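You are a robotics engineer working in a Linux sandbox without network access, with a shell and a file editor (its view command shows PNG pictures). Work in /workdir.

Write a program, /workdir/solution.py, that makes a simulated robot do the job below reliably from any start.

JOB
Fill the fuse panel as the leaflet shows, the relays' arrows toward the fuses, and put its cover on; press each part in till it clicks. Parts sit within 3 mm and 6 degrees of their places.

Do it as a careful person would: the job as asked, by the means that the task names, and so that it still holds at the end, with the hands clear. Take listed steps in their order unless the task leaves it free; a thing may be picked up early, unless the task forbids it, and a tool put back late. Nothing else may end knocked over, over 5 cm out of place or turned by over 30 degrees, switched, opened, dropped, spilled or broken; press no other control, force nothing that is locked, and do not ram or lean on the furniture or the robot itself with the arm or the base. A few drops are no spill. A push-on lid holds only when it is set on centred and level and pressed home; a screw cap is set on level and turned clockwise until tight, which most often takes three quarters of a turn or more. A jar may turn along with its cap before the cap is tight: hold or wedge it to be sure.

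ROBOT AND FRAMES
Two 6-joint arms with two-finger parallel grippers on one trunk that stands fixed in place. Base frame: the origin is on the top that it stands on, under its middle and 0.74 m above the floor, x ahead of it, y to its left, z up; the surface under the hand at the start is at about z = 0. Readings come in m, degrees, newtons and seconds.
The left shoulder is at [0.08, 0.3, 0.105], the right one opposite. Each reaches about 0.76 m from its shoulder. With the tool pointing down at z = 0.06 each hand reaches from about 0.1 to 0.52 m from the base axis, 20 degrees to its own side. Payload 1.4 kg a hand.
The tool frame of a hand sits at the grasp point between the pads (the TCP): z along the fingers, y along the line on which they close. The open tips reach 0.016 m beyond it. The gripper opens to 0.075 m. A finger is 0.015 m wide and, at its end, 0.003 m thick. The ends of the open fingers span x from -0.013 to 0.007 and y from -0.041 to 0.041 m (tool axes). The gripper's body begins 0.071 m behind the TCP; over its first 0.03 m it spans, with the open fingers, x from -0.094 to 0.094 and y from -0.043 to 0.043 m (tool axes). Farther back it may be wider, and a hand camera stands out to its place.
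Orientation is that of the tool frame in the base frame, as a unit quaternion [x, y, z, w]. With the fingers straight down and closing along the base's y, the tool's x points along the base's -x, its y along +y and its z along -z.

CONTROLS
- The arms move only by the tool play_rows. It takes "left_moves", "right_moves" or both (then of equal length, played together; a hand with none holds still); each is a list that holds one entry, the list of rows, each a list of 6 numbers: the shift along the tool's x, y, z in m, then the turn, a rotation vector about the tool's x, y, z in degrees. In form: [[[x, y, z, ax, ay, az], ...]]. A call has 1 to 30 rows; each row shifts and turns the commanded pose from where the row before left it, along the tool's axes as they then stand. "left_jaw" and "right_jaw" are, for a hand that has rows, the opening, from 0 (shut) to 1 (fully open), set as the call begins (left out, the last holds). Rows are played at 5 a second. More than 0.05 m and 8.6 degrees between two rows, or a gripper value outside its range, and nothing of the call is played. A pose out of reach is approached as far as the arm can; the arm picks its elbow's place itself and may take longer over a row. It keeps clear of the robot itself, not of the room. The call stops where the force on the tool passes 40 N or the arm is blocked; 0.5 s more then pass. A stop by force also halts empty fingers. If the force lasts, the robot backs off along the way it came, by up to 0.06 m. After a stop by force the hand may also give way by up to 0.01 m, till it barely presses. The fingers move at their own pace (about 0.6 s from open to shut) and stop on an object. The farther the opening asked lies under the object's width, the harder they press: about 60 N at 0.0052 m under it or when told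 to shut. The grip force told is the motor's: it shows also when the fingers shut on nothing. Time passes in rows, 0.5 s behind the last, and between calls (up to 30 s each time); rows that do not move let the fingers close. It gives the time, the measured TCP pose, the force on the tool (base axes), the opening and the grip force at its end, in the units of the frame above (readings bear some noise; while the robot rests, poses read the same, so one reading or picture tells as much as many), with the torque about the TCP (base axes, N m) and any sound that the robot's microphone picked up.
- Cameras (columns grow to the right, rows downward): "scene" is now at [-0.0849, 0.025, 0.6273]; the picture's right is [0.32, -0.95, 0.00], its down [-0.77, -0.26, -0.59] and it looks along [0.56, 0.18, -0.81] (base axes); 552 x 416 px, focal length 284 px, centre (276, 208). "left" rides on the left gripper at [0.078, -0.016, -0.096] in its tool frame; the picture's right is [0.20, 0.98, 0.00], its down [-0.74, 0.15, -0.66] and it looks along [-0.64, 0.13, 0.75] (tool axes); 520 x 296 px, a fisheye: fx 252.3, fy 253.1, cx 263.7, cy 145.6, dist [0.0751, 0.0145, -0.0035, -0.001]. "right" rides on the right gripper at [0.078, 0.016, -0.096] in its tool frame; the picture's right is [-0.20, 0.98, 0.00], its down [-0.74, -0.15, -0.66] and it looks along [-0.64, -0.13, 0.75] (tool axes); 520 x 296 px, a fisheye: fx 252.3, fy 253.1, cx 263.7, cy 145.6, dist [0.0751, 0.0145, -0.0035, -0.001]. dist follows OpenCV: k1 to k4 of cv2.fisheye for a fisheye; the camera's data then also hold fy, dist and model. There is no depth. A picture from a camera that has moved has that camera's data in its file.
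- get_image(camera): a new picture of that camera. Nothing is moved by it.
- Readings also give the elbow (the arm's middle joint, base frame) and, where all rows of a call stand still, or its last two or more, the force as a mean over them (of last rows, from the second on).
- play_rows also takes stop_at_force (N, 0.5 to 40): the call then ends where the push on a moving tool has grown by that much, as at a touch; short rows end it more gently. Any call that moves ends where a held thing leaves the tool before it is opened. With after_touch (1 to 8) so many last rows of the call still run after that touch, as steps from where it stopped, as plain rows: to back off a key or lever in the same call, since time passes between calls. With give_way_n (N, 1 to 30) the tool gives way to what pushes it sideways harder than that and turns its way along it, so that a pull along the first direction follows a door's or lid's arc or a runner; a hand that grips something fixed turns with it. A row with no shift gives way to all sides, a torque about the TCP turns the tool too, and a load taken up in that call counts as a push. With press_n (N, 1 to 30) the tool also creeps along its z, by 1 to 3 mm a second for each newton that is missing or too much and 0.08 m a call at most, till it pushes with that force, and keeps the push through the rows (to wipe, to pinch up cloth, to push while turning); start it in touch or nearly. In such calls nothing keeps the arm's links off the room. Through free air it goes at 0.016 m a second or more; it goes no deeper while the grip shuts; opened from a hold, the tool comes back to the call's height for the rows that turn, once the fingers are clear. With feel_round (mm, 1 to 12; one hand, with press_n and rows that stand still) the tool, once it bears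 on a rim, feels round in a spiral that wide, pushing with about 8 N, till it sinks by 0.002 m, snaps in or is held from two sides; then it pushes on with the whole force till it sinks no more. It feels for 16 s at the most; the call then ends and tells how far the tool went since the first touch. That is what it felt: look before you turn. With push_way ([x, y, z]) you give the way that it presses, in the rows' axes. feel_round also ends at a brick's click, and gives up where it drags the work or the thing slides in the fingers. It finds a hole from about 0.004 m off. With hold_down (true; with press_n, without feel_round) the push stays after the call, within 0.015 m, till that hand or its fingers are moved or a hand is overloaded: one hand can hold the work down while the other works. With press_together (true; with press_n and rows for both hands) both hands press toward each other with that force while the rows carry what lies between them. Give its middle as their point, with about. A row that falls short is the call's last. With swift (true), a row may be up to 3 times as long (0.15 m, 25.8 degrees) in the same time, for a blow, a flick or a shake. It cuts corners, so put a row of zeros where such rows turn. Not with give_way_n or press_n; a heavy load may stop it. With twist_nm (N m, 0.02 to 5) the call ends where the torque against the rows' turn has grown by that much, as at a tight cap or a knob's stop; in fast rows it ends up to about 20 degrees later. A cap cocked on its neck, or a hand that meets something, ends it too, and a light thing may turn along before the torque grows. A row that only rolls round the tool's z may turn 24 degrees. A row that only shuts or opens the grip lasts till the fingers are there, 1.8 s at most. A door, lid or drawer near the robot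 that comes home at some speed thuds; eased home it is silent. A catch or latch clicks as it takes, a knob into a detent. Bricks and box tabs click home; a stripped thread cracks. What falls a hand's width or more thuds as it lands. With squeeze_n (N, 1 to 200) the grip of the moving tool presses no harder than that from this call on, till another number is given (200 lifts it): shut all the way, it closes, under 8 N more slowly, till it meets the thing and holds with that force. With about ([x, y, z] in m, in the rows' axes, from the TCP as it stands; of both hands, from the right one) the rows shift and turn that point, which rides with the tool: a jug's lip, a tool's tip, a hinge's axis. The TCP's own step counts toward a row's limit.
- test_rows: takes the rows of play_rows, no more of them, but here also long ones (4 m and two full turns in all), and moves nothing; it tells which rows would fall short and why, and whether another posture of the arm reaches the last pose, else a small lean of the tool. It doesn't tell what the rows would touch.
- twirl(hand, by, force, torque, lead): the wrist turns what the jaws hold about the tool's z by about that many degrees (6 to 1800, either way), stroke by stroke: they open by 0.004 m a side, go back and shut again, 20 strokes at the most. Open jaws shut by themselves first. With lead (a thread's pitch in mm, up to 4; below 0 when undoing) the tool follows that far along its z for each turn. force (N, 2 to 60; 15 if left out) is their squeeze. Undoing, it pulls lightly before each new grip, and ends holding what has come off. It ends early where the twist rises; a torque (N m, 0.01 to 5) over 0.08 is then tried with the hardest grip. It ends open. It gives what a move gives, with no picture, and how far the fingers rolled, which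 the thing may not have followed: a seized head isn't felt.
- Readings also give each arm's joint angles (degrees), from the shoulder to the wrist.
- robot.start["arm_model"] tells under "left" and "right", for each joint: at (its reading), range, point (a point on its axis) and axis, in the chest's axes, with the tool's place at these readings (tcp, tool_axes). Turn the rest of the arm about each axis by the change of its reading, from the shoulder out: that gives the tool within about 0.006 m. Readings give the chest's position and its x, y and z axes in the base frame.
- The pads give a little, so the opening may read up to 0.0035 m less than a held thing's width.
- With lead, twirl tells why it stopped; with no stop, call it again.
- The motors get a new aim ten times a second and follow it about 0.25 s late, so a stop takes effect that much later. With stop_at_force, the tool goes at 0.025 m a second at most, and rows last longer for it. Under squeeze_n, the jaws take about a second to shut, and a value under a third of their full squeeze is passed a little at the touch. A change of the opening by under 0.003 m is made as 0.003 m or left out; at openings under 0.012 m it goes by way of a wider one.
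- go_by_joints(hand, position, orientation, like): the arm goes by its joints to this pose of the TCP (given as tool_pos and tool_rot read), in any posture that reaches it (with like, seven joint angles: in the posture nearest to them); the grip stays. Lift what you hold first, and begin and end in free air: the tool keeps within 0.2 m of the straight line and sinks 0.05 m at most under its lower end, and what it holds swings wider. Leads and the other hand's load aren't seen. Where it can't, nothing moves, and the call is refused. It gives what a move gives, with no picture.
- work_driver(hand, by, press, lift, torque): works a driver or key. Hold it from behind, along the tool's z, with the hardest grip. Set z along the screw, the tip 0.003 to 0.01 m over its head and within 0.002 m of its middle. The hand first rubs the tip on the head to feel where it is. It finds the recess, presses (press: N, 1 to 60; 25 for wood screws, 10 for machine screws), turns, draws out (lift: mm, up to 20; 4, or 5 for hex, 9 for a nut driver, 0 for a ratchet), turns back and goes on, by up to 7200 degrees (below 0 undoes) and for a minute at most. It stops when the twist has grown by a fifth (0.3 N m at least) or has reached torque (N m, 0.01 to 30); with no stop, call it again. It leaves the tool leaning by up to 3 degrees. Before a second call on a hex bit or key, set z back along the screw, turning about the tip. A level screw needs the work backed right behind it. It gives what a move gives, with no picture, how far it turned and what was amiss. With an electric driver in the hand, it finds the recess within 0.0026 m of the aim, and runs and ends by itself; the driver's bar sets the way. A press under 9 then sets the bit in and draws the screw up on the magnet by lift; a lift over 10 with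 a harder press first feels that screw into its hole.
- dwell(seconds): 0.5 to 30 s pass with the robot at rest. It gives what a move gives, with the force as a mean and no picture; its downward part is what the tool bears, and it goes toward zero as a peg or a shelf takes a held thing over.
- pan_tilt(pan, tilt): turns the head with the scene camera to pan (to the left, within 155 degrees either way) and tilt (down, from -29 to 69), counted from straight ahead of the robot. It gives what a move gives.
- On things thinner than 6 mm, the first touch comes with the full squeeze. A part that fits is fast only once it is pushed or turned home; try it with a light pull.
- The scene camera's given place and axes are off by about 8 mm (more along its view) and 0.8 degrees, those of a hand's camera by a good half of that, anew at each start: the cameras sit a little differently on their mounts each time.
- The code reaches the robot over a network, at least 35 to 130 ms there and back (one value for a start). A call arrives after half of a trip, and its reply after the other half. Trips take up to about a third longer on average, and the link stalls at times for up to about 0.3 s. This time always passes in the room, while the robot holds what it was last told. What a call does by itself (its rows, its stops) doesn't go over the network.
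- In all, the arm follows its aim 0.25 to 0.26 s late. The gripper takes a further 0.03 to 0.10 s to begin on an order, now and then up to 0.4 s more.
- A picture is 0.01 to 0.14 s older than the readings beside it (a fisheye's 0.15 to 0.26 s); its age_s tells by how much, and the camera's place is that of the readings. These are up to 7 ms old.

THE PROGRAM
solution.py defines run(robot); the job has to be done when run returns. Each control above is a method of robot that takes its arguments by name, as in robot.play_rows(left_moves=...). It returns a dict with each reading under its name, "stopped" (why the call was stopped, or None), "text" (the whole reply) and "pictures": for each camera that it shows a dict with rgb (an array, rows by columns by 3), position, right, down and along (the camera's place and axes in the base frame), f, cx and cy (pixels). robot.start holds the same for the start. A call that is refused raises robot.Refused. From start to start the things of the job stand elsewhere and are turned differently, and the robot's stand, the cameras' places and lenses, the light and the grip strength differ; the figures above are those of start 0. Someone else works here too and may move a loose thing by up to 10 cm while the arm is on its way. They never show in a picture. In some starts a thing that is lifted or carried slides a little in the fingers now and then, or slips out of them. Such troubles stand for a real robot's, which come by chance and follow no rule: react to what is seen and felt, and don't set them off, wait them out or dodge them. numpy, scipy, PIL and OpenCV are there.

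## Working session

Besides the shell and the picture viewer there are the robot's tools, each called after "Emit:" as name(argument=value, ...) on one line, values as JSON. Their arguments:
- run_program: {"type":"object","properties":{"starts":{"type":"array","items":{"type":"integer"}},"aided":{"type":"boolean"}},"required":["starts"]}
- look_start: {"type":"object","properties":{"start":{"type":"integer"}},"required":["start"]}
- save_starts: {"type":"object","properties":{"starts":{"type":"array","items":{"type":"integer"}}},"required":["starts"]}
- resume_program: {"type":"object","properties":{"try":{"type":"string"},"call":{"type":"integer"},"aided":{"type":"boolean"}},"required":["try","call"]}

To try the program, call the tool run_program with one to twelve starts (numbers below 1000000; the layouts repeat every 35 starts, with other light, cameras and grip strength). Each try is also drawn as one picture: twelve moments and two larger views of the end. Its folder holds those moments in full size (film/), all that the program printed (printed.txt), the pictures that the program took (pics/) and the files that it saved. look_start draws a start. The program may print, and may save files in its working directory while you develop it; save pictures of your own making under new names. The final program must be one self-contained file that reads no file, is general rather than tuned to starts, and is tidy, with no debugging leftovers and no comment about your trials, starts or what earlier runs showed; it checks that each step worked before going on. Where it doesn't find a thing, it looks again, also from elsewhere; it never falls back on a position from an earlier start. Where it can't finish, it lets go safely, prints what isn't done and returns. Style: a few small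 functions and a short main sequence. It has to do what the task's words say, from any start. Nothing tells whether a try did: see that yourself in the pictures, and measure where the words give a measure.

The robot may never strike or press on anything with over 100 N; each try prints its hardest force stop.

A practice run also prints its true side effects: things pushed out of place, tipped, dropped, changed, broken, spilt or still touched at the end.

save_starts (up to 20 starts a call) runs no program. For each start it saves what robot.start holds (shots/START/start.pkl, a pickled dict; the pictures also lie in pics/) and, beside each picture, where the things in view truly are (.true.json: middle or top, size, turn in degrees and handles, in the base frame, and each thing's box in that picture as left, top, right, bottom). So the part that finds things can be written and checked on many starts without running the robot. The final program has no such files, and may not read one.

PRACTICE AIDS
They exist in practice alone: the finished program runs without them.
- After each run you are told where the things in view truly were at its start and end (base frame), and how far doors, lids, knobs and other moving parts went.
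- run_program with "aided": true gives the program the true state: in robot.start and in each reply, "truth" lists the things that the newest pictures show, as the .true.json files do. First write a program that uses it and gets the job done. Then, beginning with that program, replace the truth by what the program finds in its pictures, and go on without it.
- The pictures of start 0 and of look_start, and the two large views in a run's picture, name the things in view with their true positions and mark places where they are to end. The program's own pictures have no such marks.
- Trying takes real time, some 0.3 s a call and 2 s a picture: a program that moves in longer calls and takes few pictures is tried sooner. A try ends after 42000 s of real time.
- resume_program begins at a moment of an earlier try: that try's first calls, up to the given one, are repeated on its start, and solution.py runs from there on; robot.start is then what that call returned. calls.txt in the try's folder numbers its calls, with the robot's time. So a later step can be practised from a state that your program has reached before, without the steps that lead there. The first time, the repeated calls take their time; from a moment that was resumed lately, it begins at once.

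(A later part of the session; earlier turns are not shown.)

```bash
cd /workdir && cat src/50_room.py
```

```text
# ---------------------------------------------------------------- keeping clear

# Sections of a finger in millimetres: z, then its span along x and its thickness.
FINGER = np.array([[-71, -90, 8, 20], [-55, -60, 10, 26], [-40, -45, 10, 22], [-20, -32, 8, 13],
                   [-10, -25, 7.5, 8.5], [0, -18, 7, 6], [16, -6, 6, 3]])
FINGER_LEVELS = (16, 12, 8, 4, 0, -5, -10, -20, -30, -40, -50, -60, -71)
HAND_BOXES = [Box.spanning((-94, 8), (-43, 43), (-87, -71)), Box.spanning((0, 96), (-30, 30), (-118, -84))]
POLE = [Box.spanning((-75, 10), (-40, 40), (0, 700)), Box.spanning((-85, 25), (-55, 55), (0, 40))]
# The panel's body, its screw ears, its plug and the cable to the plug.
PANEL_BOXES = [Box.spanning((-90, 81), (-110.5, 110.5), (-40, 3)), Box.spanning((-12, 12), (-130, 130), (-40, -34)),
               Box.spanning((115, 141), (71, 112), (-40, -14)), Box.spanning((80, 128), (42, 71), (-40, -14))]
BASE_BOXES = [Box.spanning((-50, 50), (-50, 50), (0, 160)), Box.spanning((-45, 45), (-105, 105), (0, 8))]


def finger_section(z):
    return [np.interp(z, FINGER[:, 0], FINGER[:, i]) for i in (1, 2, 3)]


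def hand_points(opening):
    """Points on the fingers, the gripper's body and the camera, in the tool frame."""
    points = []
    for z in FINGER_LEVELS:
        low, high, thick = finger_section(z)
        xs = np.linspace(low, high, int((high - low) / (6 if z > -12 else 16)) + 2)
        inner = opening / MM / 2
        points.append(grid(xs, (-inner - thick, -inner, inner, inner + thick), [z]) * MM)
    shell = grid((-1, -0.5, 0, 0.5, 1), (-1, 0, 1), (-1, 1))
    return np.concatenate(points + [place(box.frame, shell * box.half) for box in HAND_BOXES])


def hand_boxes(opening):
    boxes = list(HAND_BOXES)
    for near, far in zip(FINGER_LEVELS, FINGER_LEVELS[1:]):
        low, high, thick = finger_section((near + far) / 2)
        boxes += [Box.spanning((low, high), side * (opening / MM / 2 + np.array([0, thick])), (far, near)) for side in (-1, 1)]
    return boxes


# Balls that cover the links: the joint that carries them, their place and their radius.
ARM_BALLS = ([(0, (0, 0, 35), 48), (0, (10, 0, 100), 55)] + [(1, (0, 0, z), 45) for z in (60, 110, 160, 210, 264)]
             + [(2, (x, 0, 60), 38) for x in (20, 70, 120, 170, 210)] + [(3, (0, 0, 0), 45), (4, (0, 0, 0), 45)]
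             + [(5, (0, 0, -35), 36), (5, (0, 0, -65), 36)])
BALL_RADII = np.array([radius for _, _, radius in ARM_BALLS]) * MM


def arm_balls(frames):
    return np.concatenate([place(frames[joint], [np.array(spot) * MM]) for joint, spot, _ in ARM_BALLS], -2)


def gap_to(boxes, points, radii=0):
    """The least distance from each set of points to the boxes, counted up to 5 cm."""
    gaps = np.full(points.shape[:-2], 0.05)
    middle = points.mean(-2)
    extent = (norm(points - middle[..., None, :]) + radii).max(-1)
    for box in boxes:
        near = box.distance(middle) - extent < gaps
        gaps[near] = np.minimum(gaps[near], (box.distance(points[near]) - radii).min(-1))
    return gaps


def ball_gap(points, radii, balls, ball_radii):
    return ((norm(points[..., :, None, :] - balls[..., None, :, :]) - ball_radii).min(-1) - radii).min(-1)


class Room:
    """What is known of the table, and how to move over it without touching anything."""

    def __init__(self, robot):
        self.robot = robot
        self.arms = [Arm(robot, 'left'), Arm(robot, 'right')]
        self.panel = self.table = self.lost = None
        self.furniture = []
        self.loose, self.seated, self.setbacks = [], {}, []
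        self.random = np.random.default_rng(0)

    def other(self, arm):
        return self.arms[arm is self.arms[0]]

    def things(self):
        return self.loose + list(self.seated.values())

    def setbacks_at(self, spot):
        return sum(norm((spot - other)[:2]) < 22 * MM for other in self.setbacks)

    def fixed(self):
        panel = [] if self.panel is None else [box.at(self.panel) for box in PANEL_BOXES]
        return POLE + panel + self.furniture + [box.at(pose(arm.base)) for arm in self.arms for box in BASE_BOXES]

    def boxes(self, skip=None):
        return self.fixed() + [box for thing in self.things() if thing is not skip for box in thing.boxes]

    def gap(self, arm, q, opening=None, skip=None, alone=False, loaded=True):
        """How near the arm comes to anything in each of these postures."""
        frames = arm.chain(q)
        shape = hand_points(arm.opening if opening is None else opening)
        if arm.load and loaded:
            shape = np.r_[shape, place(arm.load.frame, arm.load.shape.hull)]
        hand, balls, boxes = place(frames[-1], shape), arm_balls(frames), self.boxes(skip)
        gaps = [gap_to(boxes, hand), (hand[..., 2] + 4 * MM * (shape[:, 2] > 0)).min(-1), gap_to(boxes, balls[:, 5:], BALL_RADII[5:]),
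                (balls[:, 5:, 2] - BALL_RADII[5:]).min(-1), ball_gap(hand[:, ::5], 0.01, balls[:, :7], BALL_RADII[:7])]
        if not alone:
            other = self.other(arm)
            theirs = arm_balls(other.chain(other.q))
            gaps += [ball_gap(balls, BALL_RADII, theirs, BALL_RADII), ball_gap(hand[:, ::5], 0, theirs, BALL_RADII),
                     gap_to([box.at(other.tool) for box in hand_boxes(other.opening) + (other.load.boxes if other.load else [])], hand)]
        return np.min(gaps, 0)

    def routes(self, arm, goal, wanted):
        """Lists of postures that lead to the goal with room to spare, the shortest first."""
        start = arm.q
        ends = np.array([start, goal])
        end_gaps, end_spots = self.gap(arm, ends), arm.tool_at(ends)[:, :3, 3]

        def free(a, b):
            path = glide(a, b, 2.5 * DEG)
            away = norm(arm.tool_at(path)[:, None, :3, 3] - end_spots)
            return (self.gap(arm, path) >= np.minimum(wanted, (end_gaps - 2 * MM + 0.2 * away).min(-1))).all()

        if free(start, goal):
            yield [start, goal]
        for spread in (8, 20, 45):
            shares = self.random.uniform(-0.1, 1.1, (150, 1)).clip(0, 1)
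            vias = start + shares * (goal - start) + (self.random.normal(0, 1, (150, 6)) - [0, 1, 0.5, 0, 0, 0]) * spread * DEG
            again, room = arm.solve(arm.tool_at(vias))
            vias = vias[(room > 0) & (norm(again - vias) < 1e-3)]
            vias = sorted(vias[self.gap(arm, vias) > wanted], key=lambda q: norm(q - start) + norm(q - goal))[:25]
            firsts = []
            for via in vias:
                if free(start, via):
                    if free(via, goal):
                        yield [start, via, goal]
                        break
                    firsts.append(via)
            lasts = [via for via in vias if free(via, goal)]
            yield from itertools.islice(([start, a, b, goal] for a in firsts[:5] for b in lasts[:5] if free(a, b)), 1)

    def reach(self, arm, goal, opening=None, wanted=25 * MM, onward=np.zeros((0, 6))):
        """Move to a posture if there is a free way to it and from it onward; tell whether there was."""
        for stops in itertools.islice(self.routes(arm, goal, wanted), 3):
            arm.anchor()
            path = np.concatenate([glide(a, b) for a, b in zip(stops, stops[1:])])
            objection = arm.objection(np.r_[path, onward])
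            if not objection:
                with contextlib.suppress(OutOfReach):
                    arm.follow(path, opening)
                return np.abs(arm.q - goal).max() < 3 * DEG
            if 'no clear posture' in objection:
                break
        return False

    def travel(self, arm, goal, opening=None):
        if not any(self.reach(arm, goal, opening, wanted * MM) for wanted in (25, 15, 8)):
            raise Trouble(f'no free way for the {arm.name} arm')

    def park(self, arm):
        aside = np.array([75 * arm.side, -8, -5, -25, 0, 0]) * DEG
        if np.abs(arm.q - aside).max() > 8 * DEG:
            self.travel(arm, aside)

    def viewpoints(self, arm, target, distances, count=3000):
        """Random postures in which the hand's camera has the target in clear view beside the fingertips."""
        toward = unit(self.random.normal(0, 0.55, (count, 3)) * [1, 1, 0] - Z)
        across = unit(np.cross(toward, self.random.normal(0, 1, (count, 3))))
        rays = pose(target - toward * self.random.uniform(*distances, (count, 1)),
                    np.stack([across, np.cross(toward, across), toward], -1))
        tools = rays @ spin(X, self.random.uniform(-20, -12, count) * DEG) @ inv(arm.eye)
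        q, room = arm.solve(tools)
        return q[room > 4 * DEG]

    def sharpness(self, arm, q, spots, opening):
        """For each posture and spot, the pixels per millimetre of table that the hand's camera gives; 0 if it is hidden."""
        lens = View(arm.lens, arm.eye)
        rays = lens.rays(grid(range(0, lens.rgb.shape[0], 4), range(0, lens.rgb.shape[1], 4))[:, ::-1])
        free = np.all([np.isinf(entry(box, arm.eye[:3, 3], rays)) for box in hand_boxes(opening)], 0)
        free = cv2.erode(free.reshape(lens.rgb.shape[0] // 4, -1).astype(np.float32), np.ones((7, 7)), borderValue=0)
        eyes = arm.tool_at(q) @ arm.eye
        rays = spots - eyes[:, None, :3, 3]
        seen = sample(free, lens.project(rays @ eyes[:, :3, :3]) / 4) > 0.5
        for box in self.fixed():
            seen &= entry(box, eyes[:, None, :3, 3], rays) > 1
        return seen * -unit(rays)[..., 2] * lens.focal[0] * MM / norm(rays)

    def look(self, arm):
        """A picture of the hand's camera, with boxes around the parts of the robot that may show in it."""
        view = arm.look()
        view.screens = list(POLE)
        for one in self.arms:
            view.screens += [box.at(one.tool) for box in hand_boxes(one.opening)] + [box.at(pose(one.base)) for box in BASE_BOXES]
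            view.screens += [Box(pose(ball), np.full(3, 0.8 * radius)) for ball, radius in zip(arm_balls(one.chain(one.q)), BALL_RADII)]
        return view

    def observe(self, arm, skip=None):
        """The evidence of a new picture, with all that is known to stand in the way."""
        return Evidence(self.look(arm), self.boxes(skip))


def sweep(room, arm, spots):
    """Views of a hand's camera that together show as many of these spots as it can see."""
    room.park(room.other(arm))
    choices = room.viewpoints(arm, spots[room.random.integers(len(spots), size=6000)], (0.2, 0.32), 6000)[:700]
    choices = choices[room.gap(arm, choices, 0) > 0.035]
    worth, best, views = ramp(room.sharpness(arm, choices, spots, 0), 0.45, 0.95), np.zeros(len(spots)), []
    while len(choices):
        gains = np.maximum(worth - best, 0).sum(1)
        if gains.max() < 0.012 * len(spots):
            break
        pick = np.argmax(gains / (1 + 0.1 * norm(choices - arm.q)))
        if room.reach(arm, choices[pick], 0, 0.03):
            views.append(room.look(arm))
            best = np.maximum(best, worth[pick])
        worth[pick] = 0
    return views


def learn_arm(room, arm, count=9):
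    """Look at the panel's labels from varied postures to learn the flaws of an arm."""
    room.park(room.other(arm))
    middle = place(room.panel, [LABELS.mean(0)])[0]
    choices = room.viewpoints(arm, middle, (0.16, 0.27))[:400]
    gaps, tried = room.gap(arm, choices, 0), []
    eyes = arm.tool_at(choices) @ arm.eye
    quality = -norm(eyes[:, :3, 3] - middle) / 0.1 - 3 * unit(middle - eyes[:, :3, 3])[:, 2]
    while len(arm.sightings) < count and len(tried) < 2 * count:
        unsure = len(arm.sightings) < 3
        novelty = np.min([norm(choices - q) for q in tried], 0) if tried else 0
        goal = choices[np.argmax(np.where(gaps > (0.045 if unsure else 0.03), quality + 2 * novelty, -9))]
        tried.append(goal)
        if room.reach(arm, goal, 0, 0.04 if unsure else 0.025):
            sight(room, arm, unsure)
    if len(arm.sightings) < 5:
        raise Trouble(f'the {arm.name} camera cannot make out the panel')


def sight(room, arm, rough=False):
    """Take a picture of the panel and learn from it. Gives the view, placed by the labels, or None."""
    view = arm.look()
    if not sight_panel(view, room.panel, rough):
        return None
    arm.sightings.append((arm.read, arm.way, inv(view.frame) @ room.panel))
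    room.panel, before = calibrate(room.arms, room.panel), room.panel
    view.frame = room.panel @ inv(before) @ view.frame
    return view
```

```bash
cd /workdir && cat src/60_survey.py
```

```text
# ---------------------------------------------------------------- finding things

CELL = 2.5 * MM
CELLS = grid(np.arange(-48, 312) * CELL, np.arange(-310, 311) * CELL, [0]).reshape(360, 621, 3)


def overlay(evidence, points, names):
    """Maps of the table: for each name the mean over the views that show a point, and last their weight."""
    sums = np.zeros((len(names) + 1,) + points.shape[:-1], np.float32)
    for one in evidence:
        rough = one.view.shows(one.view.pixels(points[::8, ::8]), -20) & (norm(points[::8, ::8] - one.eye) < 0.45)
        if rough.any():
            area = tuple(slice(max(8 * index.min() - 8, 0), 8 * index.max() + 8) for index in np.nonzero(rough))
            pixels, seen = one.in_sight(points[area])
            weight = seen * (0.04 * (one.eye[2] - points[area][..., 2]).clip(0) / norm(one.eye - points[area]) ** 3) ** 2
            sums[(slice(None),) + area] += [weight * one.read(name, pixels) for name in names] + [weight]
    return [*(sums[:-1] / (sums[-1] + 1e-5)), sums[-1]]


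def match_outline(chart, half, region, yaws):
    """Where in a region of a map a rectangle stands out most from its surroundings; gives its frame and how clearly."""
    offsets, cells = grid(*[np.arange(-48, 49) * 2 * CELL] * 2, [0]), CELLS[::2, ::2]
    allowed, best = region.distance(cells) < 0.05, (np.eye(4), -1)
    for yaw in yaws:
        away = Box(spin(Z, yaw), np.append(half[:2], 1)).distance(offsets).reshape(97, 97)
        inside, ring = (away < 0) & (away > -0.04), (away > 0) & (away < 0.02)
        scores = allowed * cv2.filter2D(np.float32(chart[::2, ::2]), -1, inside / inside.sum() - ring / ring.sum())
        if scores.max() > best[1]:
            best = (pose(cells.reshape(-1, 3)[scores.argmax()], turn(Z, yaw)), scores.max())
    return best


def nearest_views(evidence, point, count):
    """The views that show a point best."""
    around = point + grid(*[(-0.02, 0, 0.02)] * 2, [0])[None]
    worth = [one.in_sight(around)[1].mean() ** 3 * (one.eye - point)[2] / norm(one.eye - point) ** 3 for one in evidence]
    return [evidence[i] for i in np.argsort(worth)[::-1][:count] if worth[i] > 0]


def footprint(box):
    """Which cells of the map lie under a box."""
    mask = np.zeros(CELLS.shape[:2], np.uint8)
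    corners = (box.corners() - CELLS[0, 0])[:, 1::-1] / CELL
    return cv2.fillConvexPoly(mask, cv2.convexHull(np.int32(corners * 16)), 1, shift=4) > 0


def plain_chart(evidence, level, known):
    """A map of what is neither bare table nor coloured nor one of the known boxes."""
    plain, weight = overlay(evidence, CELLS + level * Z, ['plain'])
    return np.where(weight > 1e-3, plain, 0.5) * ~np.any([footprint(Box(box.frame, box.half + 8 * MM)) for box in known], 0)


def find_block(evidence, chart, kind, region, yaws):
    """A tray or the cover, lying on the table somewhere in a region."""
    frame, clear = match_outline(chart, SHAPES[kind].half, region, yaws)
    thing = Thing(kind, frame @ pose(SHAPES[kind].length * Z) @ HEAD_UP)
    for spread in (8, 3):
        thing.frame = refine(nearest_views(evidence, thing.middle, 6), thing, thing.frame, (spread, spread, 0, 0, 0, spread / 2))[0]
    return thing if clear > 0.3 else None


def find_furniture(room, evidence):
    """Boxes around the leaflet and the trays."""
    chart = plain_chart(evidence, 0, room.fixed()) * (place(inv(room.panel), CELLS)[..., 0] > 0.15)
    foot, clear = match_outline(chart, np.array([0.04, 0.19]), Box.spanning((200, 300), (-50, 300), (-40, -40)).at(room.panel), np.arange(-20, 21, 2) * DEG)
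    foot = foot @ pose(-0.04 * X)
    boxes = [Box.spanning((0, 300), (-205, 205), (0, 60)).at(foot), Box.spanning((0, 80), (-205, 205), (0, 290)).at(foot @ spin(Y, 27 * DEG))]
    chart = plain_chart(evidence, 10 * MM, room.fixed())
    for kind, x, y in (('fuse tray', -10, 290), ('relay tray', -80, -305)):
        tray = find_block(evidence, chart, kind, Box.spanning((x, x), (y, y), (-40, -40)).at(room.panel), np.arange(-12, 13, 4) * DEG)
        boxes += tray.boxes if tray else []
    return boxes


def find_cover(room, evidence, region):
    return find_block(evidence, plain_chart(evidence, 15 * MM, room.fixed()), 'cover', region, np.arange(-90, 90, 4) * DEG)


def find_table(room, evidence):
    """Which cells of the map lie on the table and within reach."""
    bare, weight = overlay(evidence, CELLS, ['bare'])
    bare = cv2.morphologyEx(np.uint8((bare > 0.7) & (weight > 1e-3)), cv2.MORPH_OPEN, np.ones((15, 15)))
    near = Box.spanning((-250, 200), (-450, 450), (0, 1)).at(room.panel)
    _, patches = cv2.connectedComponents(bare | footprint(near))
    ours = patches == patches[footprint(near)][0]
    hull = cv2.fillConvexPoly(np.zeros_like(bare), cv2.convexHull(cv2.findNonZero(np.uint8(ours))), 1) > 0
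    return hull & np.any([norm(CELLS - arm.base) < 0.64 for arm in room.arms], 0)


def fit_part(evidence, kind, spot, level):
    """The part at rest on a level that best explains one view around a spot."""
    thing, shape = Thing(kind, None), SHAPES[kind]
    # On a side, on the next side, on its head, and upright.
    rests = [(spin(Y, 90 * DEG), shape.half[0]), (spin(X, 90 * DEG), shape.half[1]), (np.eye(4), shape.half[2]),
             (HEAD_UP, shape.half[2] if level else shape.length - shape.half[2])]
    trials, fits = grid(*[np.arange(-7, 8, 3.5) * MM] * 2, np.arange(24) * 15 * DEG), []
    for rest, height in rests:
        middle = (level + height) * Z + evidence.view.on_level(evidence.view.pixels(spot), level + height) * [1, 1, 0]
        frames = pose(middle + trials * [1, 1, 0], turn(Z, trials[:, 2])) @ rest @ inv(shape.boxes[0].frame)
        scores = agreement([evidence], thing, frames).reshape(-1, 24)
        fits += [(scores[:, yaw].max(), frames[24 * scores[:, yaw].argmax() + yaw]) for yaw in range(24)
                 if scores[:, yaw].max() >= scores[:, [yaw - 1, (yaw + 1) % 24]].max()]
    fits = [refine([evidence], thing, frame, (2.5, 2.5, 0, 0, 0, 6), rounds=6, count=60) for _, frame in sorted(fits, key=lambda f: -f[0])[:8]]
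    thing.frame, thing.score = max(fits, key=lambda f: f[1])
    thing.likeness = likeness([evidence], thing)
    if shape is RELAY:
        thing.kind = relay_kind(evidence, thing)
    return thing


def fit_leaning(evidence, thing):
    """Let a part take any attitude, if that explains several views much better than a rest does."""
    random, body = np.random.default_rng(0), inv(thing.shape.boxes[0].frame)
    middle = thing.middle
    trials = pose(middle + random.normal(0, 4 * MM, (6000, 3)), Rotation.random(6000, random_state=0).as_matrix()) @ body
    scores = np.concatenate([agreement(evidence, thing, frames) for frames in np.split(trials, 6)])
    fits = [refine(evidence, thing, frame, (3, 3, 3, 12, 12, 12), rounds=8) for frame in [thing.frame, *trials[np.argsort(-scores)[:9]]]]
    frame, score = refine(evidence, thing, max(fits, key=lambda f: f[1])[0], (2, 2, 2, 5, 5, 5))
    resting, least = refine(evidence, thing, thing.frame, (2, 2, 1, 0, 0, 4))
    thing.frame = frame if score > least + 0.15 * abs(least) else resting


def relay_kind(evidence, thing):
    """Grey or white, by how light a relay's upper face is against the table around it."""
    spots, outward = thing.shape.faces
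    upper = place(thing.frame, spots)[np.argsort(-outward @ thing.frame[2, :3])[:4]]
    angles = np.arange(24) * 15 * DEG
    pixels, seen = evidence.in_sight((thing.middle * [1, 1, 0] + 0.045 * turn(Z, angles) @ X)[None])
    bare = seen * evidence.read('bare', pixels) > 0.5
    table = np.median(evidence.read('light', pixels)[bare]) if bare.sum() > 3 else 0.45
    return 'white' if np.median(evidence.read('light', evidence.view.pixels(upper[None]))) > 1.12 * table else 'grey'


def family(kind):
    return 'grey' if kind == 'white' else kind


def find_parts(room, evidence, area=True):
    """Add to the room the missing parts that the views show in an area of the map."""
    levels = np.zeros(CELLS.shape[:2])
    for box in room.fixed():
        levels = np.maximum(levels, footprint(box) * (box.frame[2, 3] + box.half[2]))
    offsets = norm(grid(*[np.arange(-12, 13) * CELL] * 2)).reshape(25, 25)
    disc, ring = (np.float32(mask / mask.sum()) for mask in (offsets < 9 * MM, (offsets > 24 * MM) & (offsets < 30 * MM)))
    *charts, weight = overlay(evidence, CELLS + (levels + 8 * MM)[..., None] * Z, list(TONES))
    charts = dict(zip(TONES, charts), grey=overlay(evidence, CELLS + (levels + 22 * MM)[..., None] * Z, ['pale'])[0])
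    free = room.table & area & (cv2.dilate(levels, np.ones((9, 9))) < 0.05) & (weight > 1e-3)
    for kind, chart in charts.items():
        count = sum(family(socket.kind) == kind for socket in SOCKETS) - sum(family(thing.kind) == kind for thing in room.things())
        scores, fits = free * cv2.filter2D(np.float32(chart), -1, disc - ring), []
        for box in [thing.boxes[0] for thing in room.things()] + [PANEL_BOXES[2].at(room.panel)] * (kind == 'grey'):
            scores *= ~footprint(Box(box.frame, box.half + 5 * MM))
        while scores.max() > 0.2 and sum(thing.likeness > 0.95 for thing in fits) < count > (len(fits) - 3) / 2:
            cell = np.unravel_index(scores.argmax(), scores.shape)
            blob = (norm(CELLS - CELLS[cell]) < 17 * MM) * chart
            spot = (blob[..., None] * CELLS).sum((0, 1)) / blob.sum() + (levels[cell] + (22 if kind == 'grey' else 8) * MM) * Z
            tries = []
            for view in nearest_views(evidence, spot, 3):
                if not any(thing.likeness > 0.95 for thing in tries):
                    tries.append(fit_part(view, kind, spot, levels[cell]))
            if tries:
                fits.append(max(tries, key=lambda thing: thing.score))
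                fits[-1].score *= scores[cell] / (1 + room.setbacks_at(spot))
                scores *= ~footprint(Box(fits[-1].boxes[0].frame, fits[-1].shape.half + 6 * MM))
            scores *= norm(CELLS - CELLS[cell]) > 14 * MM
        room.loose += [thing for thing in sorted(fits, key=lambda thing: -thing.score) if thing.likeness > 0.62][:count]


def inspect(room, thing):
    """Look closely at a part and its neighbours. Gives the part as it is seen now, or None if it is not there."""
    spot, thorough = thing.middle, room.setbacks_at(thing.middle) > 0
    arm = min(room.arms, key=lambda one: norm(one.base - spot))
    room.park(room.other(arm))
    choices = room.viewpoints(arm, spot, (0.14, 0.2), 5000)[:500]
    choices = choices[room.gap(arm, choices, 0) > 0.025]
    sharp = room.sharpness(arm, choices, spot + grid(*[(-0.018, 0, 0.018)] * 2, [0.008]), 0)
    worth = 4 * (sharp > 0).mean(1) + sharp.max(1) - 0.1 * norm(choices - arm.q)
    bearings, evidence = unit((arm.tool_at(choices) @ arm.eye)[:, :3, 3] - spot), []
    for _ in range(8):
        pick = worth.argmax()
        reached = room.reach(arm, choices[pick], 0, 0.02)
        worth -= 2 * ramp(bearings @ bearings[pick], 0.8 if reached else 0.97, 1)
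        if not reached:
            continue
        view = room.look(arm)
        if thorough:
            sight_panel(view, room.panel, False)
        evidence.append(Evidence(view, room.fixed() + [box for other in room.things() if norm(other.middle - spot) > 0.06 for box in other.boxes]))
        shown = [other for other in room.loose if other.kind != 'cover' and (other is thing or norm(other.middle - spot) < 0.06 and nearest_views(evidence, other.middle, 1))]
        room.loose = [other for other in room.loose if other not in shown]
        find_parts(room, evidence, norm(CELLS - spot) < 0.07)
        room.loose += [other for other in shown if norm(other.middle - spot) > 0.02 and other is not thing
                       and not any(norm(new.middle - other.middle) < 0.02 for new in room.loose)]
        near = [other for other in room.loose if family(other.kind) == family(thing.kind) and norm((other.middle - spot)[:2]) < 0.025]
        thing = min(near, key=lambda other: norm(other.middle - spot), default=thing)
        if len(evidence) == 3 or near and not thorough and thing.likeness > (0.8 if thing.shape is RELAY else 1):
            break
    if thing not in room.loose:
        return None
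    if len(evidence) > 1:
        fit_leaning(evidence, thing)
    return thing


def search(room, kind, spot=None):
    """Sweep the table for a missing part, first around the spot where it may have got to."""
    spots = CELLS[::10, ::10][room.table[::10, ::10]] + 0.01 * Z
    spots = spots[gap_to(room.fixed(), spots[:, None]) > 0]
    areas = [norm((spots - spot)[:, :2]) < 0.15] if spot is not None else []
    for area in areas + [spots[:, 1] > -0.01, spots[:, 1] < 0.01]:
        arm = min(room.arms, key=lambda one: norm(one.base - spots[area].mean(0)))
        views = sweep(room, arm, spots[area])
        find_parts(room, [Evidence(view, room.boxes()) for view in views])
        if any(family(thing.kind) == family(kind) for thing in room.loose):
            return
```

```bash
cd /workdir && cat src/70_holds.py
```

```text
# ---------------------------------------------------------------- how to hold a part

# Tool axes, in a part's frame, for fingers that close along its x, y or z.
ACROSS = np.array([spin(Z, 90 * DEG), np.eye(4), spin(X, 90 * DEG)])
POCKET_DEPTH = 6 * MM
APPROACH = 40 * MM


@dataclass(eq=False)
class Hold:
    """The tool's pose in a thing's frame, with the thing's width between the pads and the opening to come with."""
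    frame: np.ndarray
    width: float
    opening: float
    cost: float = 0
    socket: Socket = None


def behind(tool, distance):
    return tool @ pose(np.multiply.outer(distance, -Z))


def closing_axis(hold_frame):
    return np.abs(hold_frame[:3, 1]).argmax()


def seats(room, socket):
    """The frames that a part may have when it is home in its socket."""
    shape = SHAPES[socket.kind]
    height = shape.length if shape is COVER else 2 * shape.half[2] - POCKET_DEPTH
    yaws = {RELAY: [0], FUSE: [-90, 90], COVER: [0, 180]}[shape]
    return [room.panel @ pose(socket.mouth + height * Z) @ HEAD_UP @ spin(Z, yaw * DEG) for yaw in yaws]


def way_in(room, arm, socket, hold, graze=1 * MM):
    """The seat that the arm reaches best with this hold, and how much room its joints have on the way down."""
    options = []
    for seat in seats(room, socket):
        q, spare = arm.solve(pose(np.outer([0, 20 * MM, 42 * MM], Z)) @ seat @ hold.frame)
        clear = spare.min() > 0 and room.gap(arm, q, hold.width + 7 * MM, alone=True, loaded=False).min() > -graze
        options.append((seat, spare.min() if clear else -1))
    return max(options, key=lambda option: option[1])


def head_holds(room, arm, row, kind):
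    """The holds from the head with which the arm can set a part into an open socket of a row, the best first."""
    half, holds = SHAPES[kind].half, []
    sockets = [socket for socket in row if socket.kind == kind and socket not in room.seated]
    for socket, axis, flip, lean in itertools.product(sockets, (0, 1), (0, np.pi), (0, -10, 10, -20, 20, -30, 30)):
        frame = pose((9 - abs(lean) / 15) * MM * Z) @ ACROSS[axis] @ spin(Y, lean * DEG) @ spin(Z, flip) @ pose(-TIP * Z)
        hold = Hold(frame, 2 * half[axis], 2 * half[axis] + 16 * MM, socket=socket)
        spare = way_in(room, arm, socket, hold)[1]
        if spare > 4 * DEG:
            hold.cost = (lean / 22) ** 2 + ramp(spare, 14 * DEG, 4 * DEG)
            holds.append(hold)
    return sorted(holds, key=lambda hold: hold.cost)


def passes(shape, giver, holds):
    """The first of these holds that a second hand can take while a first one, at this pose in the part's frame, has it."""
    axis = closing_axis(giver)
    if axis == 2:
        return None
    boxes = [box.at(giver) for extra in (0, 16 * MM) for box in hand_boxes(2 * shape.half[axis] + extra)]
    for hold in holds:
        if closing_axis(hold.frame) != axis:
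            points = np.concatenate([hand_points(hold.width), hand_points(hold.opening)])
            if gap_to(boxes, place(behind(hold.frame, np.array([0, 0.015, 0.03])), points)).min() > 2.5 * MM:
                return hold
    return None


def side_holds(thing, rich):
    """Holds that come at a resting part from above; the rich choice also has askew and off-centre ones."""
    shape, holds = thing.shape, []
    options = grid(np.arange(24) * 15, (0, 180), (0, -12, 12)[:1 + 2 * rich], (0, -6, 6)[:1 + 2 * rich], (0.67, 0.35, 0, -0.4), (16, 7))
    lean, flip, roll, slide, share, slack = (options * [DEG, DEG, DEG, MM, 1, MM]).T
    for axis in range(3):
        width, aim = (shape.length, shape.length / 2) if axis == 2 else (2 * shape.half[axis], 1.2 * shape.half[2])
        axes = ACROSS[axis] @ spin(Y, lean) @ spin(Z, flip)
        extent = (shape.half / (np.abs(axes[:, :3, 2]) + 1e-9)).min(-1)
        frames = pose(aim * Z) @ axes @ pose(np.outer(slide, X) + np.outer(share * extent, Z)) @ spin(X, roll) @ pose(-TIP * Z)
        tools = thing.frame @ frames
        tips = place(tools, grid((-6 * MM, 6 * MM), (-width / 2 - 8 * MM, width / 2 + 8 * MM), [TIP]))
        tilt, overlap = np.arccos(np.clip(-tools[:, 2, 2], -1, 1)), extent * (1 + share)
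        costs = ((tilt / (30 * DEG)) ** 2 + np.abs(roll) / (8 * DEG) + np.abs(slide) / (6 * MM) + 0.8 * (slack < 10 * MM)
                 + 4 * ramp(overlap, 8 * MM, 2 * MM) ** 2 + np.abs(overlap - 17 * MM) / 0.05 + (axis == 2))
        holds += [Hold(frames[i], width, width + slack[i], costs[i]) for i in np.flatnonzero((tilt < 50 * DEG) & (tips[..., 2].min(-1) > 0.9 * MM))]
    return holds


def rate_holds(room, thing, holds):
    """The arms and holds with which a thing can be reached, with costs that grow where it is tight, the best first."""
    rated = []
    for arm, opening in itertools.product(room.arms, {hold.opening for hold in holds}):
        some = [hold for hold in holds if hold.opening == opening]
        tools = thing.frame @ np.array([hold.frame for hold in some])
        q, spare = arm.solve(behind(tools[:, None], np.array([0, 0.4, 1]) * APPROACH))
        spare = spare.min(1)
        for stage in range(3):
            alive = spare > 2 * DEG
            gaps = np.full(len(some), 1.) if stage == 0 else gaps
            gaps[alive] = np.minimum(gaps[alive], room.gap(arm, q[alive, stage], opening, thing, alone=True))
            spare[gaps < -1 * MM] = 0
        costs = 8 * ramp(gaps, 6 * MM, -1 * MM) ** 2 + 2 * ramp(spare, 12 * DEG, 2 * DEG) ** 2
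        rated += [(some[i].cost + costs[i], arm, some[i]) for i in np.flatnonzero(spare > 2 * DEG)]
    return sorted(rated, key=lambda option: option[0])


def plan_pick(room, thing, takers):
    """Arms and holds for picking a part, the best first. One that allows a handover is worth some trouble."""
    rolls = [spin(Z, k * 90 * DEG) for k in range(4 if thing.shape is RELAY else 1)]
    for rich in (False, True):
        rated, plans = rate_holds(room, thing, side_holds(thing, rich)), []
        for cost, arm, hold in rated[:150]:
            if plans and cost > min(plan[0] for plan in plans) + 0.7:
                break
            onward = [passes(thing.shape, roll @ hold.frame, takers[room.other(arm)]) for roll in rolls]
            plans.append((cost + (min(max(one.cost for one in onward), 3) if all(onward) else 3.5), arm, hold))
        if rated and rated[0][0] < 2.5:
            break
    noise = room.random.uniform(0, min(room.setbacks_at(thing.middle), 2), len(plans))
    return [plans[i][1:] for i in np.argsort([plan[0] for plan in plans] + noise)]


def plan_meeting(room, giver, hold):
    """Postures of the giver in which the other arm can take the part with this hold, the best first."""
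    taker, count = room.other(giver), 30000
    parts = pose(room.random.uniform((0.1, -0.13, 0.07), (0.32, 0.13, 0.19), (count, 3)), Rotation.random(count, room.random).as_matrix())
    spare = np.full(count, 25 * DEG)
    for arm, frame, distance in [(giver, inv(giver.load.frame), 0), (taker, hold.frame, 0), (giver, inv(giver.load.frame), 0.05), (taker, hold.frame, 0.05)]:
        spare = np.minimum(spare, arm.solve(parts @ behind(frame, distance))[1])
        parts, spare = parts[spare > 8 * DEG], spare[spare > 8 * DEG]
    spots = parts[:, :3, 3]
    worth = 2 * spare - 3 * spots[:, 2] + 6 * np.minimum(PANEL_BOXES[0].at(room.panel).distance(spots * [1, 1, 0]).clip(0), 0.06)
    parts = parts[np.argsort(-worth)[:150]]
    mine, theirs = giver.solve(parts @ inv(giver.load.frame))[0], taker.solve(parts @ hold.frame)[0]
    gaps = np.min([room.gap(giver, mine, 0.04, alone=True), room.gap(taker, theirs, 0.04, alone=True),
                   room.gap(taker, taker.solve(parts @ behind(hold.frame, 0.05))[0], 0.04, alone=True),
                   ball_gap(arm_balls(giver.chain(mine)), BALL_RADII, arm_balls(taker.chain(theirs)), BALL_RADII)], 0)
    return mine[gaps > 0.025]


def plan_lay(room, arm, giver):
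    """Tool poses that lay the held part on free table where the giver can pick it from above, the best first."""
    load, count = arm.load, 4000
    sides = load.frame[:3, :2 if load.shape is RELAY else 1].T
    side = max([*sides, *-sides], key=lambda axis: axis[2] - 0.3 * abs(axis[1]))
    down = turn(unit(np.cross(Z, side) + 1e-9 * Y), min(np.arccos(np.clip(side[2], -1, 1)), 38 * DEG)) @ Z
    attitude = pose(axes=Rotation.align_vectors([-Z], [down])[0].as_matrix())
    lowest = place(attitude, np.concatenate([hand_points(arm.opening + 12 * MM)] + [box.corners() for box in load.boxes]))[:, 2].min()
    spots = room.random.uniform((0.08, -0.4, 1.5 * MM - lowest), (0.45, 0.4, 1.5 * MM - lowest), (count, 3))
    tools = pose(spots, turn(Z, room.random.uniform(-np.pi, np.pi, count))) @ attitude
    parts = tools @ load.frame
    middles = place(parts, [load.shape.half * Z]) * [1, 1, 0] + 5 * MM * Z
    facing = heading(parts[:, :3, 2] - 0.3 * tools[:, :3, 2])
    picks = pose(middles[:, 0] + 0.03 * Z, turn(Z, facing)) @ HEAD_UP
    q, spare = arm.solve(behind(tools[:, None], np.array([0, APPROACH])))
    spare = np.minimum(spare.min(1), giver.solve(picks)[1])
    space = np.min([box.distance(middles[:, 0]) for box in room.boxes()], 0)
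    worth = np.minimum(spare, 20 * DEG) / (20 * DEG) + np.minimum(space, 0.065) / 0.02 - 2 * np.abs(spots[:, 1] - 0.1 * giver.side)
    best = np.argsort(-np.where((spare > 4 * DEG) & (space > 0.03), worth, -9))[:60]
    gaps = np.minimum(*(room.gap(arm, q[best, stage], arm.opening + 12 * MM, alone=True) for stage in (0, 1)))
    return tools[best[(gaps > 4 * MM) & (spare[best] > 4 * DEG) & (space[best] > 0.03)]]
```

```bash
cd /workdir && cat src/80_job.py
```

```text
# ---------------------------------------------------------------- handling parts

def arrive(room, arm, tool, opening=None, hover=None):
    """Go to a pose from which the tool can move straight on to the given one; tell whether there was a way."""
    hover = behind(tool, APPROACH) if hover is None else hover
    with contextlib.suppress(OutOfReach):
        onward = arm.line(tool, start=hover)
        if any(room.reach(arm, arm.solve(hover)[0], opening, wanted * MM, onward) for wanted in (25, 10)):
            arm.anchor()
            return True
    return False


def squared(load):
    """The frame of a held thing once the pads have centred it and turned it square to them."""
    axis = closing_axis(inv(load.frame))
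    middle = (load.shape.length / 2 if axis == 2 else 0.012) * Z
    normal = load.frame[:3, axis]
    axes = Rotation.align_vectors([np.sign(normal[1]) * Y], [normal])[0].as_matrix() @ load.frame[:3, :3]
    return pose(place(load.frame, [middle])[0] * [1, 0, 1], axes) @ pose(-middle)


def clasp(arm, thing, hold):
    """Shut the fingers on a thing, and check by their opening that they have it."""
    arm.grip(0)
    if not -5 * MM < arm.opening - hold.width < 3 * MM and (closing_axis(hold.frame) < 2 or arm.opening < 15 * MM):
        arm.grip(hold.opening)
        raise Trouble(f'the {arm.name} hand missed the {thing.kind} part')
    arm.load, arm.width = Thing(thing.kind, inv(arm.tool) @ thing.frame), arm.opening
    arm.load.frame = squared(arm.load)


def release(arm, slack):
    arm.load = None
    arm.grip(arm.opening + slack)


def check_load(arm):
    if arm.opening < 0.6 * arm.width:
        raise Trouble(f'the {arm.load.kind} part slipped from the {arm.name} hand')


def pick(room, thing, plans):
    """Take a thing from where it rests by the first plan that an arm finds a way for; gives that arm."""
    for arm, hold in plans[:15]:
        room.park(room.other(arm))
        if arrive(room, arm, thing.frame @ hold.frame, hold.opening):
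            break
    else:
        raise Trouble(f'no hand can get at the {thing.kind} part')
    evidence = [room.observe(arm, thing)]
    thing.frame = refine(evidence, thing, thing.frame, (3, 3, 1, 0, 0, 5))[0]
    log('pre', thing.kind, arm.name, closing_axis(hold.frame), 'tilt', int(np.arccos(-(thing.frame @ hold.frame)[2, 2].clip(-1, 1)) / DEG), 'open', hold.opening * 1000, 'q', round(likeness(evidence, thing), 2)); shot('pre', evidence[0], thing)  #DEV
    if likeness(evidence, thing) < 0.45:
        raise Trouble(f'the {thing.kind} part is not where it was')
    tool = thing.frame @ hold.frame
    arm.settle(behind(tool, min(2 * thing.shape.half[0], 0.026) + 4 * MM))
    arm.move(tool, 4 * MM)
    log('down', (inv(tool) @ arm.tool)[:3, 3] * 1000)  #DEV
    if norm(arm.tool[:3, 3] - tool[:3, 3]) > 5 * MM:
        raise Trouble(f'the {arm.name} hand met something on its way to the {thing.kind} part')
    clasp(arm, thing, hold)
    room.loose.remove(thing)
    arm.back_off(APPROACH * unit(Z - tool[:3, 2]))
    check_load(arm)
    return arm


def set_down(room, arm, tool):
    """Lower the held thing to the table, let go and draw back."""
    arm.move(tool, 5 * MM)
    check_load(arm)
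    room.loose.append(Thing(arm.load.kind, arm.tool @ arm.load.frame))
    room.lost = room.loose[-1].middle
    log('laid', room.loose[-1].middle * 1000)  #DEV
    release(arm, 14 * MM)
    arm.back_off(-APPROACH * tool[:3, 2])


def lay_down(room, arm, giver):
    """Lay the held part flat on free table."""
    room.park(room.other(arm))
    for tool in plan_lay(room, arm, giver)[:6]:
        if arrive(room, arm, tool):
            return set_down(room, arm, tool)
    raise Trouble('there is no free place to lay a part down')


def read_head(evidence, thing):
    """Turn a relay's frame to its arrow, and tell its kind by whether its print is lighter or darker than its head."""
    view, frames = evidence.view, thing.frame @ spin(Z, np.arange(4) * 90 * DEG)
    heads = np.log(5 + np.array([view.flatten(view.rgb, frame, (11 * MM, 11 * MM), 0.5 * MM) for frame in frames]).clip(0))
    redness = (heads[..., 0] - heads[..., 1])[:, 29:38, 18:27].mean((1, 2))
    log('head', redness - np.median(redness)) if redness.max() - np.median(redness) < 0.25 else 0  #DEV
    if redness.max() - np.median(redness) < 0.1:
        return False
    thing.frame, bands = frames[redness.argmax()], heads[redness.argmax(), :, 4:-4, 1].mean(1)
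    contrast = bands[8:15].mean() - (bands[:3].mean() + bands[20:23].mean()) / 2
    log('print', contrast, thing.kind)  #DEV
    thing.kind = 'grey' if contrast > 0 else 'white'
    return True


def sight_part(room, arm, holder, thing, shift, pivot):
    """Correct the pose of a held part by a hand's camera. It may have shifted (mm) and pivoted (degrees) between the pads."""
    evidence, across = Evidence(room.look(arm)), 0.4 if arm is holder else 0.8
    thing.frame = refine([evidence], thing, thing.frame, (shift, across, shift, 0.4, pivot, 0.4), holder.tool[:3, :3])[0]
    thing.likeness = likeness([evidence], thing)
    shot('part', evidence, thing)  #DEV
    return evidence


def hand_over(room, giver, row):
    """Let the other hand take the held part by its head. Gives the socket that it can be set into then, or None."""
    taker = room.other(giver)
    holds = head_holds(room, taker, row, giver.load.kind)
    for _ in range(4):
        hold = passes(giver.load.shape, inv(squared(giver.load)), holds)
        room.park(taker)
        if hold is None or not any(room.reach(giver, q) for q in plan_meeting(room, giver, hold)[:4]):
            return None
        check_load(giver)
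        thing = Thing(giver.load.kind, giver.tool @ giver.load.frame)
        if not arrive(room, taker, thing.frame @ hold.frame, hold.opening):
            continue
        before = thing.frame  #DEV
        evidence = sight_part(room, taker, giver, thing, 3, 6)
        if thing.shape is RELAY and not read_head(evidence, thing):
            continue
        log('offered', untwist(inv(before) @ thing.frame) / np.repeat([MM, DEG], 3), round(thing.likeness, 2), 'lean', int(np.arccos(hold.frame[2, 2].clip(-1, 1)) / DEG), thing.middle * 1000)  #DEV
        if thing.kind != giver.load.kind:
            holds = head_holds(room, taker, row, thing.kind)
        giver.load = Thing(thing.kind, inv(giver.tool) @ thing.frame)
        at_hand = [one for one in holds if norm(untwist(inv(taker.tool) @ thing.frame @ one.frame)[3:]) < 40 * DEG]
        hold = passes(thing.shape, inv(squared(giver.load)), at_hand)
        if hold:
            break
    else:
        return None
    taker.settle(behind(thing.frame @ hold.frame, 15 * MM))
    sight_part(room, taker, giver, thing, 1.2, 2)
    taker.move(thing.frame @ hold.frame, 4 * MM)
    clasp(taker, thing, hold)
    release(giver, 16 * MM)
    giver.back_off(-0.05 * giver.tool[:3, 2])
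    room.park(giver)
    return hold.socket


def sight_load(room, arm):
    """Measure anew how a part sits in the hand."""
    thing = Thing(arm.load.kind, arm.tool @ arm.load.frame)
    sight_part(room, arm, arm, thing, 1.2, 1.2)
    log('load', untwist(inv(arm.load.frame) @ inv(arm.tool) @ thing.frame) / np.repeat([MM, DEG], 3), round(thing.likeness, 2))  #DEV
    arm.load.frame = inv(arm.tool) @ thing.frame


def seen_offset(room, arm, view):
    """The correction that takes poses at the panel to where this arm, as it stands, has to reckon them."""
    tool, eye, offset = arm.tool, view.frame, np.eye(4)
    corners = place(room.panel @ pose(LABELS), grid((-4, 4), (-10, 10), [0]) * MM) - eye[:3, 3]
    screens = view.screens + [box for thing in room.things() for box in thing.boxes]
    screens += [box.at(tool) for box in arm.load.boxes[arm.load.shape is COVER:]] if arm.load else []
    clear = np.all([entry(box, eye[:3, 3], corners).min(-1) > 1 for box in screens], 0)
    for reach, least in ((8 * MM, 0.66), (2 * MM, 0.75)):
        found, spots = read_labels(view, offset @ room.panel, reach, least)
        if not clear[found].any():
            break
        points, spots = place(room.panel, LABELS[found[clear[found]]]), spots[clear[found]]

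        def misses(steps):
            errors = view.pixels(place(tool @ twist(steps) @ inv(tool), points)) - spots
            return np.concatenate([errors.reshape(len(steps), -1) / 0.4, steps / np.repeat([3 * MM, 0.6 * DEG], 3)], 1)

        step = fit(misses, np.zeros(6), np.full(6, 1e-5), 10)
        offset = tool @ twist(step) @ inv(tool)
        log('labels', found[clear[found]], 'rms', np.sqrt((misses(step[None])[0, :-6] ** 2).mean()).round(2) * 0.4, step / np.repeat([MM, DEG], 3)) if reach < 3 * MM else 0  #DEV
    return offset


def seen_miss(room, arm, seat):
    """How far the end of the held thing is from its seat, in the seat's axes, and the arm's offset."""
    offset, end = seen_offset(room, arm, room.look(arm)), pose(arm.load.shape.length * Z)
    return (inv(offset @ seat @ end) @ arm.tool @ arm.load.frame @ end)[:3, 3], offset


def along_row(shape):
    """The axes of a part that lie along its row of sockets and across it."""
    return (X, Y) if shape is FUSE else (Y, X)


def gauge(room, arm, seat):
    """Touch the panel beside the pocket with the blades, to learn how far the held part is from the camera. Gives the arm's offset."""
    shape, grip = arm.load.shape, inv(arm.load.frame)
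    top, tip = 2 * shape.half[2] - shape.length - POCKET_DEPTH, place(arm.load.frame, [shape.length * Z])[0]
    aside = 10.5 * MM * along_row(shape)[0]
    aside = max((aside, -aside), key=lambda shift: room.gap(arm, arm.solve(seat @ pose([shift + top * Z]) @ grip)[0], loaded=False)[0])
    arm.move(seat @ pose(aside + (top - 8 * MM) * Z) @ grip, 5 * MM)
    arm.lean(seat @ pose(aside + np.outer(top + np.array([-5, -2, 1, 3, 4, 4]) * MM, Z)) @ grip, tip, np.outer([0, 0, 1, 2, 3, 3], -Z))
    miss, offset = seen_miss(room, arm, seat)
    ray = unit(tip - arm.eye[:3, 3])
    shift = np.clip((top - miss[2]) / (ray @ arm.load.frame[:3, 2]), -8 * MM, 8 * MM)
    log('gauge', miss * 1000, 'shift', shift * 1000)  #DEV
    arm.load.frame = pose(shift * ray) @ arm.load.frame
    return offset


def engage(room, arm, seat):
    """Rub the blades lightly over the pocket's floor till they drop into their slits. Gives the tool pose for the seat, or None."""
    offset = gauge(room, arm, seat)
    shape, grip = arm.load.shape, inv(arm.load.frame)
    floor, tip = 2 * shape.half[2] - shape.length, place(arm.load.frame, [shape.length * Z])[0]
    (along, across), phase = along_row(shape), np.linspace(-0.2, 1.12, 30)
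    stroke, drift = np.sin(np.outer((4, 2), np.pi * phase.clip(0, 1)))
    shifts = (np.outer(2.5 * stroke, along) + np.outer(1.2 * drift, across) + np.outer(np.interp(phase, (-0.2, 0), (-7, 1.5)), Z)) * MM
    forces = np.outer(3 * stroke, along) + np.outer(np.interp(phase, (-0.08, 0, 1, 1.05), (0, 2.5, 2.5, 7)), Z)
    for aside in np.array([0, 2, -2, 0.7]) * MM:
        spot = seat @ pose(aside * across + floor * Z)
        above = offset @ spot @ pose(-13 * MM * Z) @ grip
        arm.follow(np.r_[arm.line(pose((above - arm.tool)[2, 3] * Z) @ arm.tool, 4 * MM), arm.solve(np.array([above] * 2))[0]])
        arm.anchor()
        offset = seen_miss(room, arm, seat)[1]
        arm.settle(offset @ spot @ pose(-9 * MM * Z) @ grip)
        arm.lean(offset @ spot @ pose(shifts) @ grip, tip, forces @ seat[:3, :3].T)
        miss = seen_miss(room, arm, seat)[0]
        log('rub', aside * 1000, miss * 1000)  #DEV
        if miss[2] > floor + 3 * MM:
            return offset @ seat @ pose(miss * [0.7, 0.7, 0]) @ grip
    return None


def press(arm, home, point, forces):
    """Push a point of the tool straight down, harder and harder, until it clicks; then ease off."""
    rocking = 1.5 * turn(Z, np.arange(8) * 60 * DEG) @ X * (np.arange(8) < 6)[:, None]
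    for before, force in zip((6,) + forces, forces):
        clicked = arm.lean(home, point, rocking - np.outer(np.interp(range(8), (0, 3), (before, force)), Z))
        if clicked:
            break
    log('pressed', clicked, force, 'F', arm.reply[arm.name + '_wrist_force'][2], arm.robot.t)  #DEV
    arm.lean(home, point, np.outer((force / 2, 0, 0), -Z))
    arm.anchor()
    return clicked


def insert(room, arm, socket):
    """Set the held part into its socket and press it till it clicks; tell whether it is home."""
    hold = Hold(inv(arm.load.frame), arm.opening, arm.opening)
    seat, spare = way_in(room, arm, socket, hold, 2.5 * MM)
    if spare < 0 or not arrive(room, arm, seat @ hold.frame, hover=pose(42 * MM * Z) @ seat @ hold.frame):
        log('no way in', spare)  #DEV
        return False
    for _ in range(3):
        check_load(arm)
        sight_load(room, arm)
        home = engage(room, arm, seat)
        if home is not None and press(arm, home, place(arm.load.frame, [arm.load.shape.length * Z])[0], (12, 18, 23, 27, 31, 35)):
            log('home', seen_miss(room, arm, seat)[0] * 1000)  #DEV
            room.seated[socket] = Thing(socket.kind, seat)
            release(arm, 9 * MM)
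            arm.back_off(0.035 * Z)
            return True
        log('stuck', seen_miss(room, arm, seat)[0] * 1000)  #DEV
        arm.move(pose(42 * MM * Z) @ seat @ inv(arm.load.frame), 6 * MM)
        arm.anchor()
    return False


def recover(room):
    """After a mishap: draw the hands back, lay down what they still hold, and forget what they have lost."""
    for arm in room.arms:
        if arm.load:
            arm.grip(0)
            if arm.opening < 4 * MM:
                room.lost, arm.load = arm.tool[:3, 3], None
        if room.gap(arm, arm.q[None])[0] < 15 * MM:
            arm.back_off(-APPROACH * arm.tool[:3, 2])
    for arm in room.arms:
        if arm.load and arm.load.shape is COVER:
            shift_cover(room, arm)
        elif arm.load:
            lay_down(room, arm, arm)


def fill(room, row):
    """One try at bringing a part to a socket of a row. It may end with the part laid down where it is easier to take."""
    kinds = [socket.kind for socket in row if socket not in room.seated]
    parts = [thing for thing in room.loose if family(thing.kind) in map(family, kinds)]
    if not parts:
        return search(room, kinds[0], room.lost)
    thing = min(parts, key=lambda one: room.setbacks_at(one.middle) + norm(one.middle - room.lost))
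    room.lost = thing.middle
    thing = inspect(room, thing)
    log('inspected', thing and (thing.kind, thing.middle * 1000, thing.frame[2, :3], round(float(thing.likeness), 2)), room.robot.t)  #DEV
    if thing is None:
        raise Trouble('a part is not where it was')
    thing.kind = thing.kind if thing.kind in kinds else kinds[0]
    takers = {arm: head_holds(room, arm, row, thing.kind) for arm in room.arms}
    giver = pick(room, thing, plan_pick(room, thing, takers))
    socket = hand_over(room, giver, row)
    arm = room.other(giver) if socket else giver
    if not (socket and insert(room, arm, socket)):
        setter = max(room.arms, key=lambda one: sum(np.exp(-hold.cost) for hold in head_holds(room, one, row, arm.load.kind)))
        lay_down(room, arm, room.other(setter))
```

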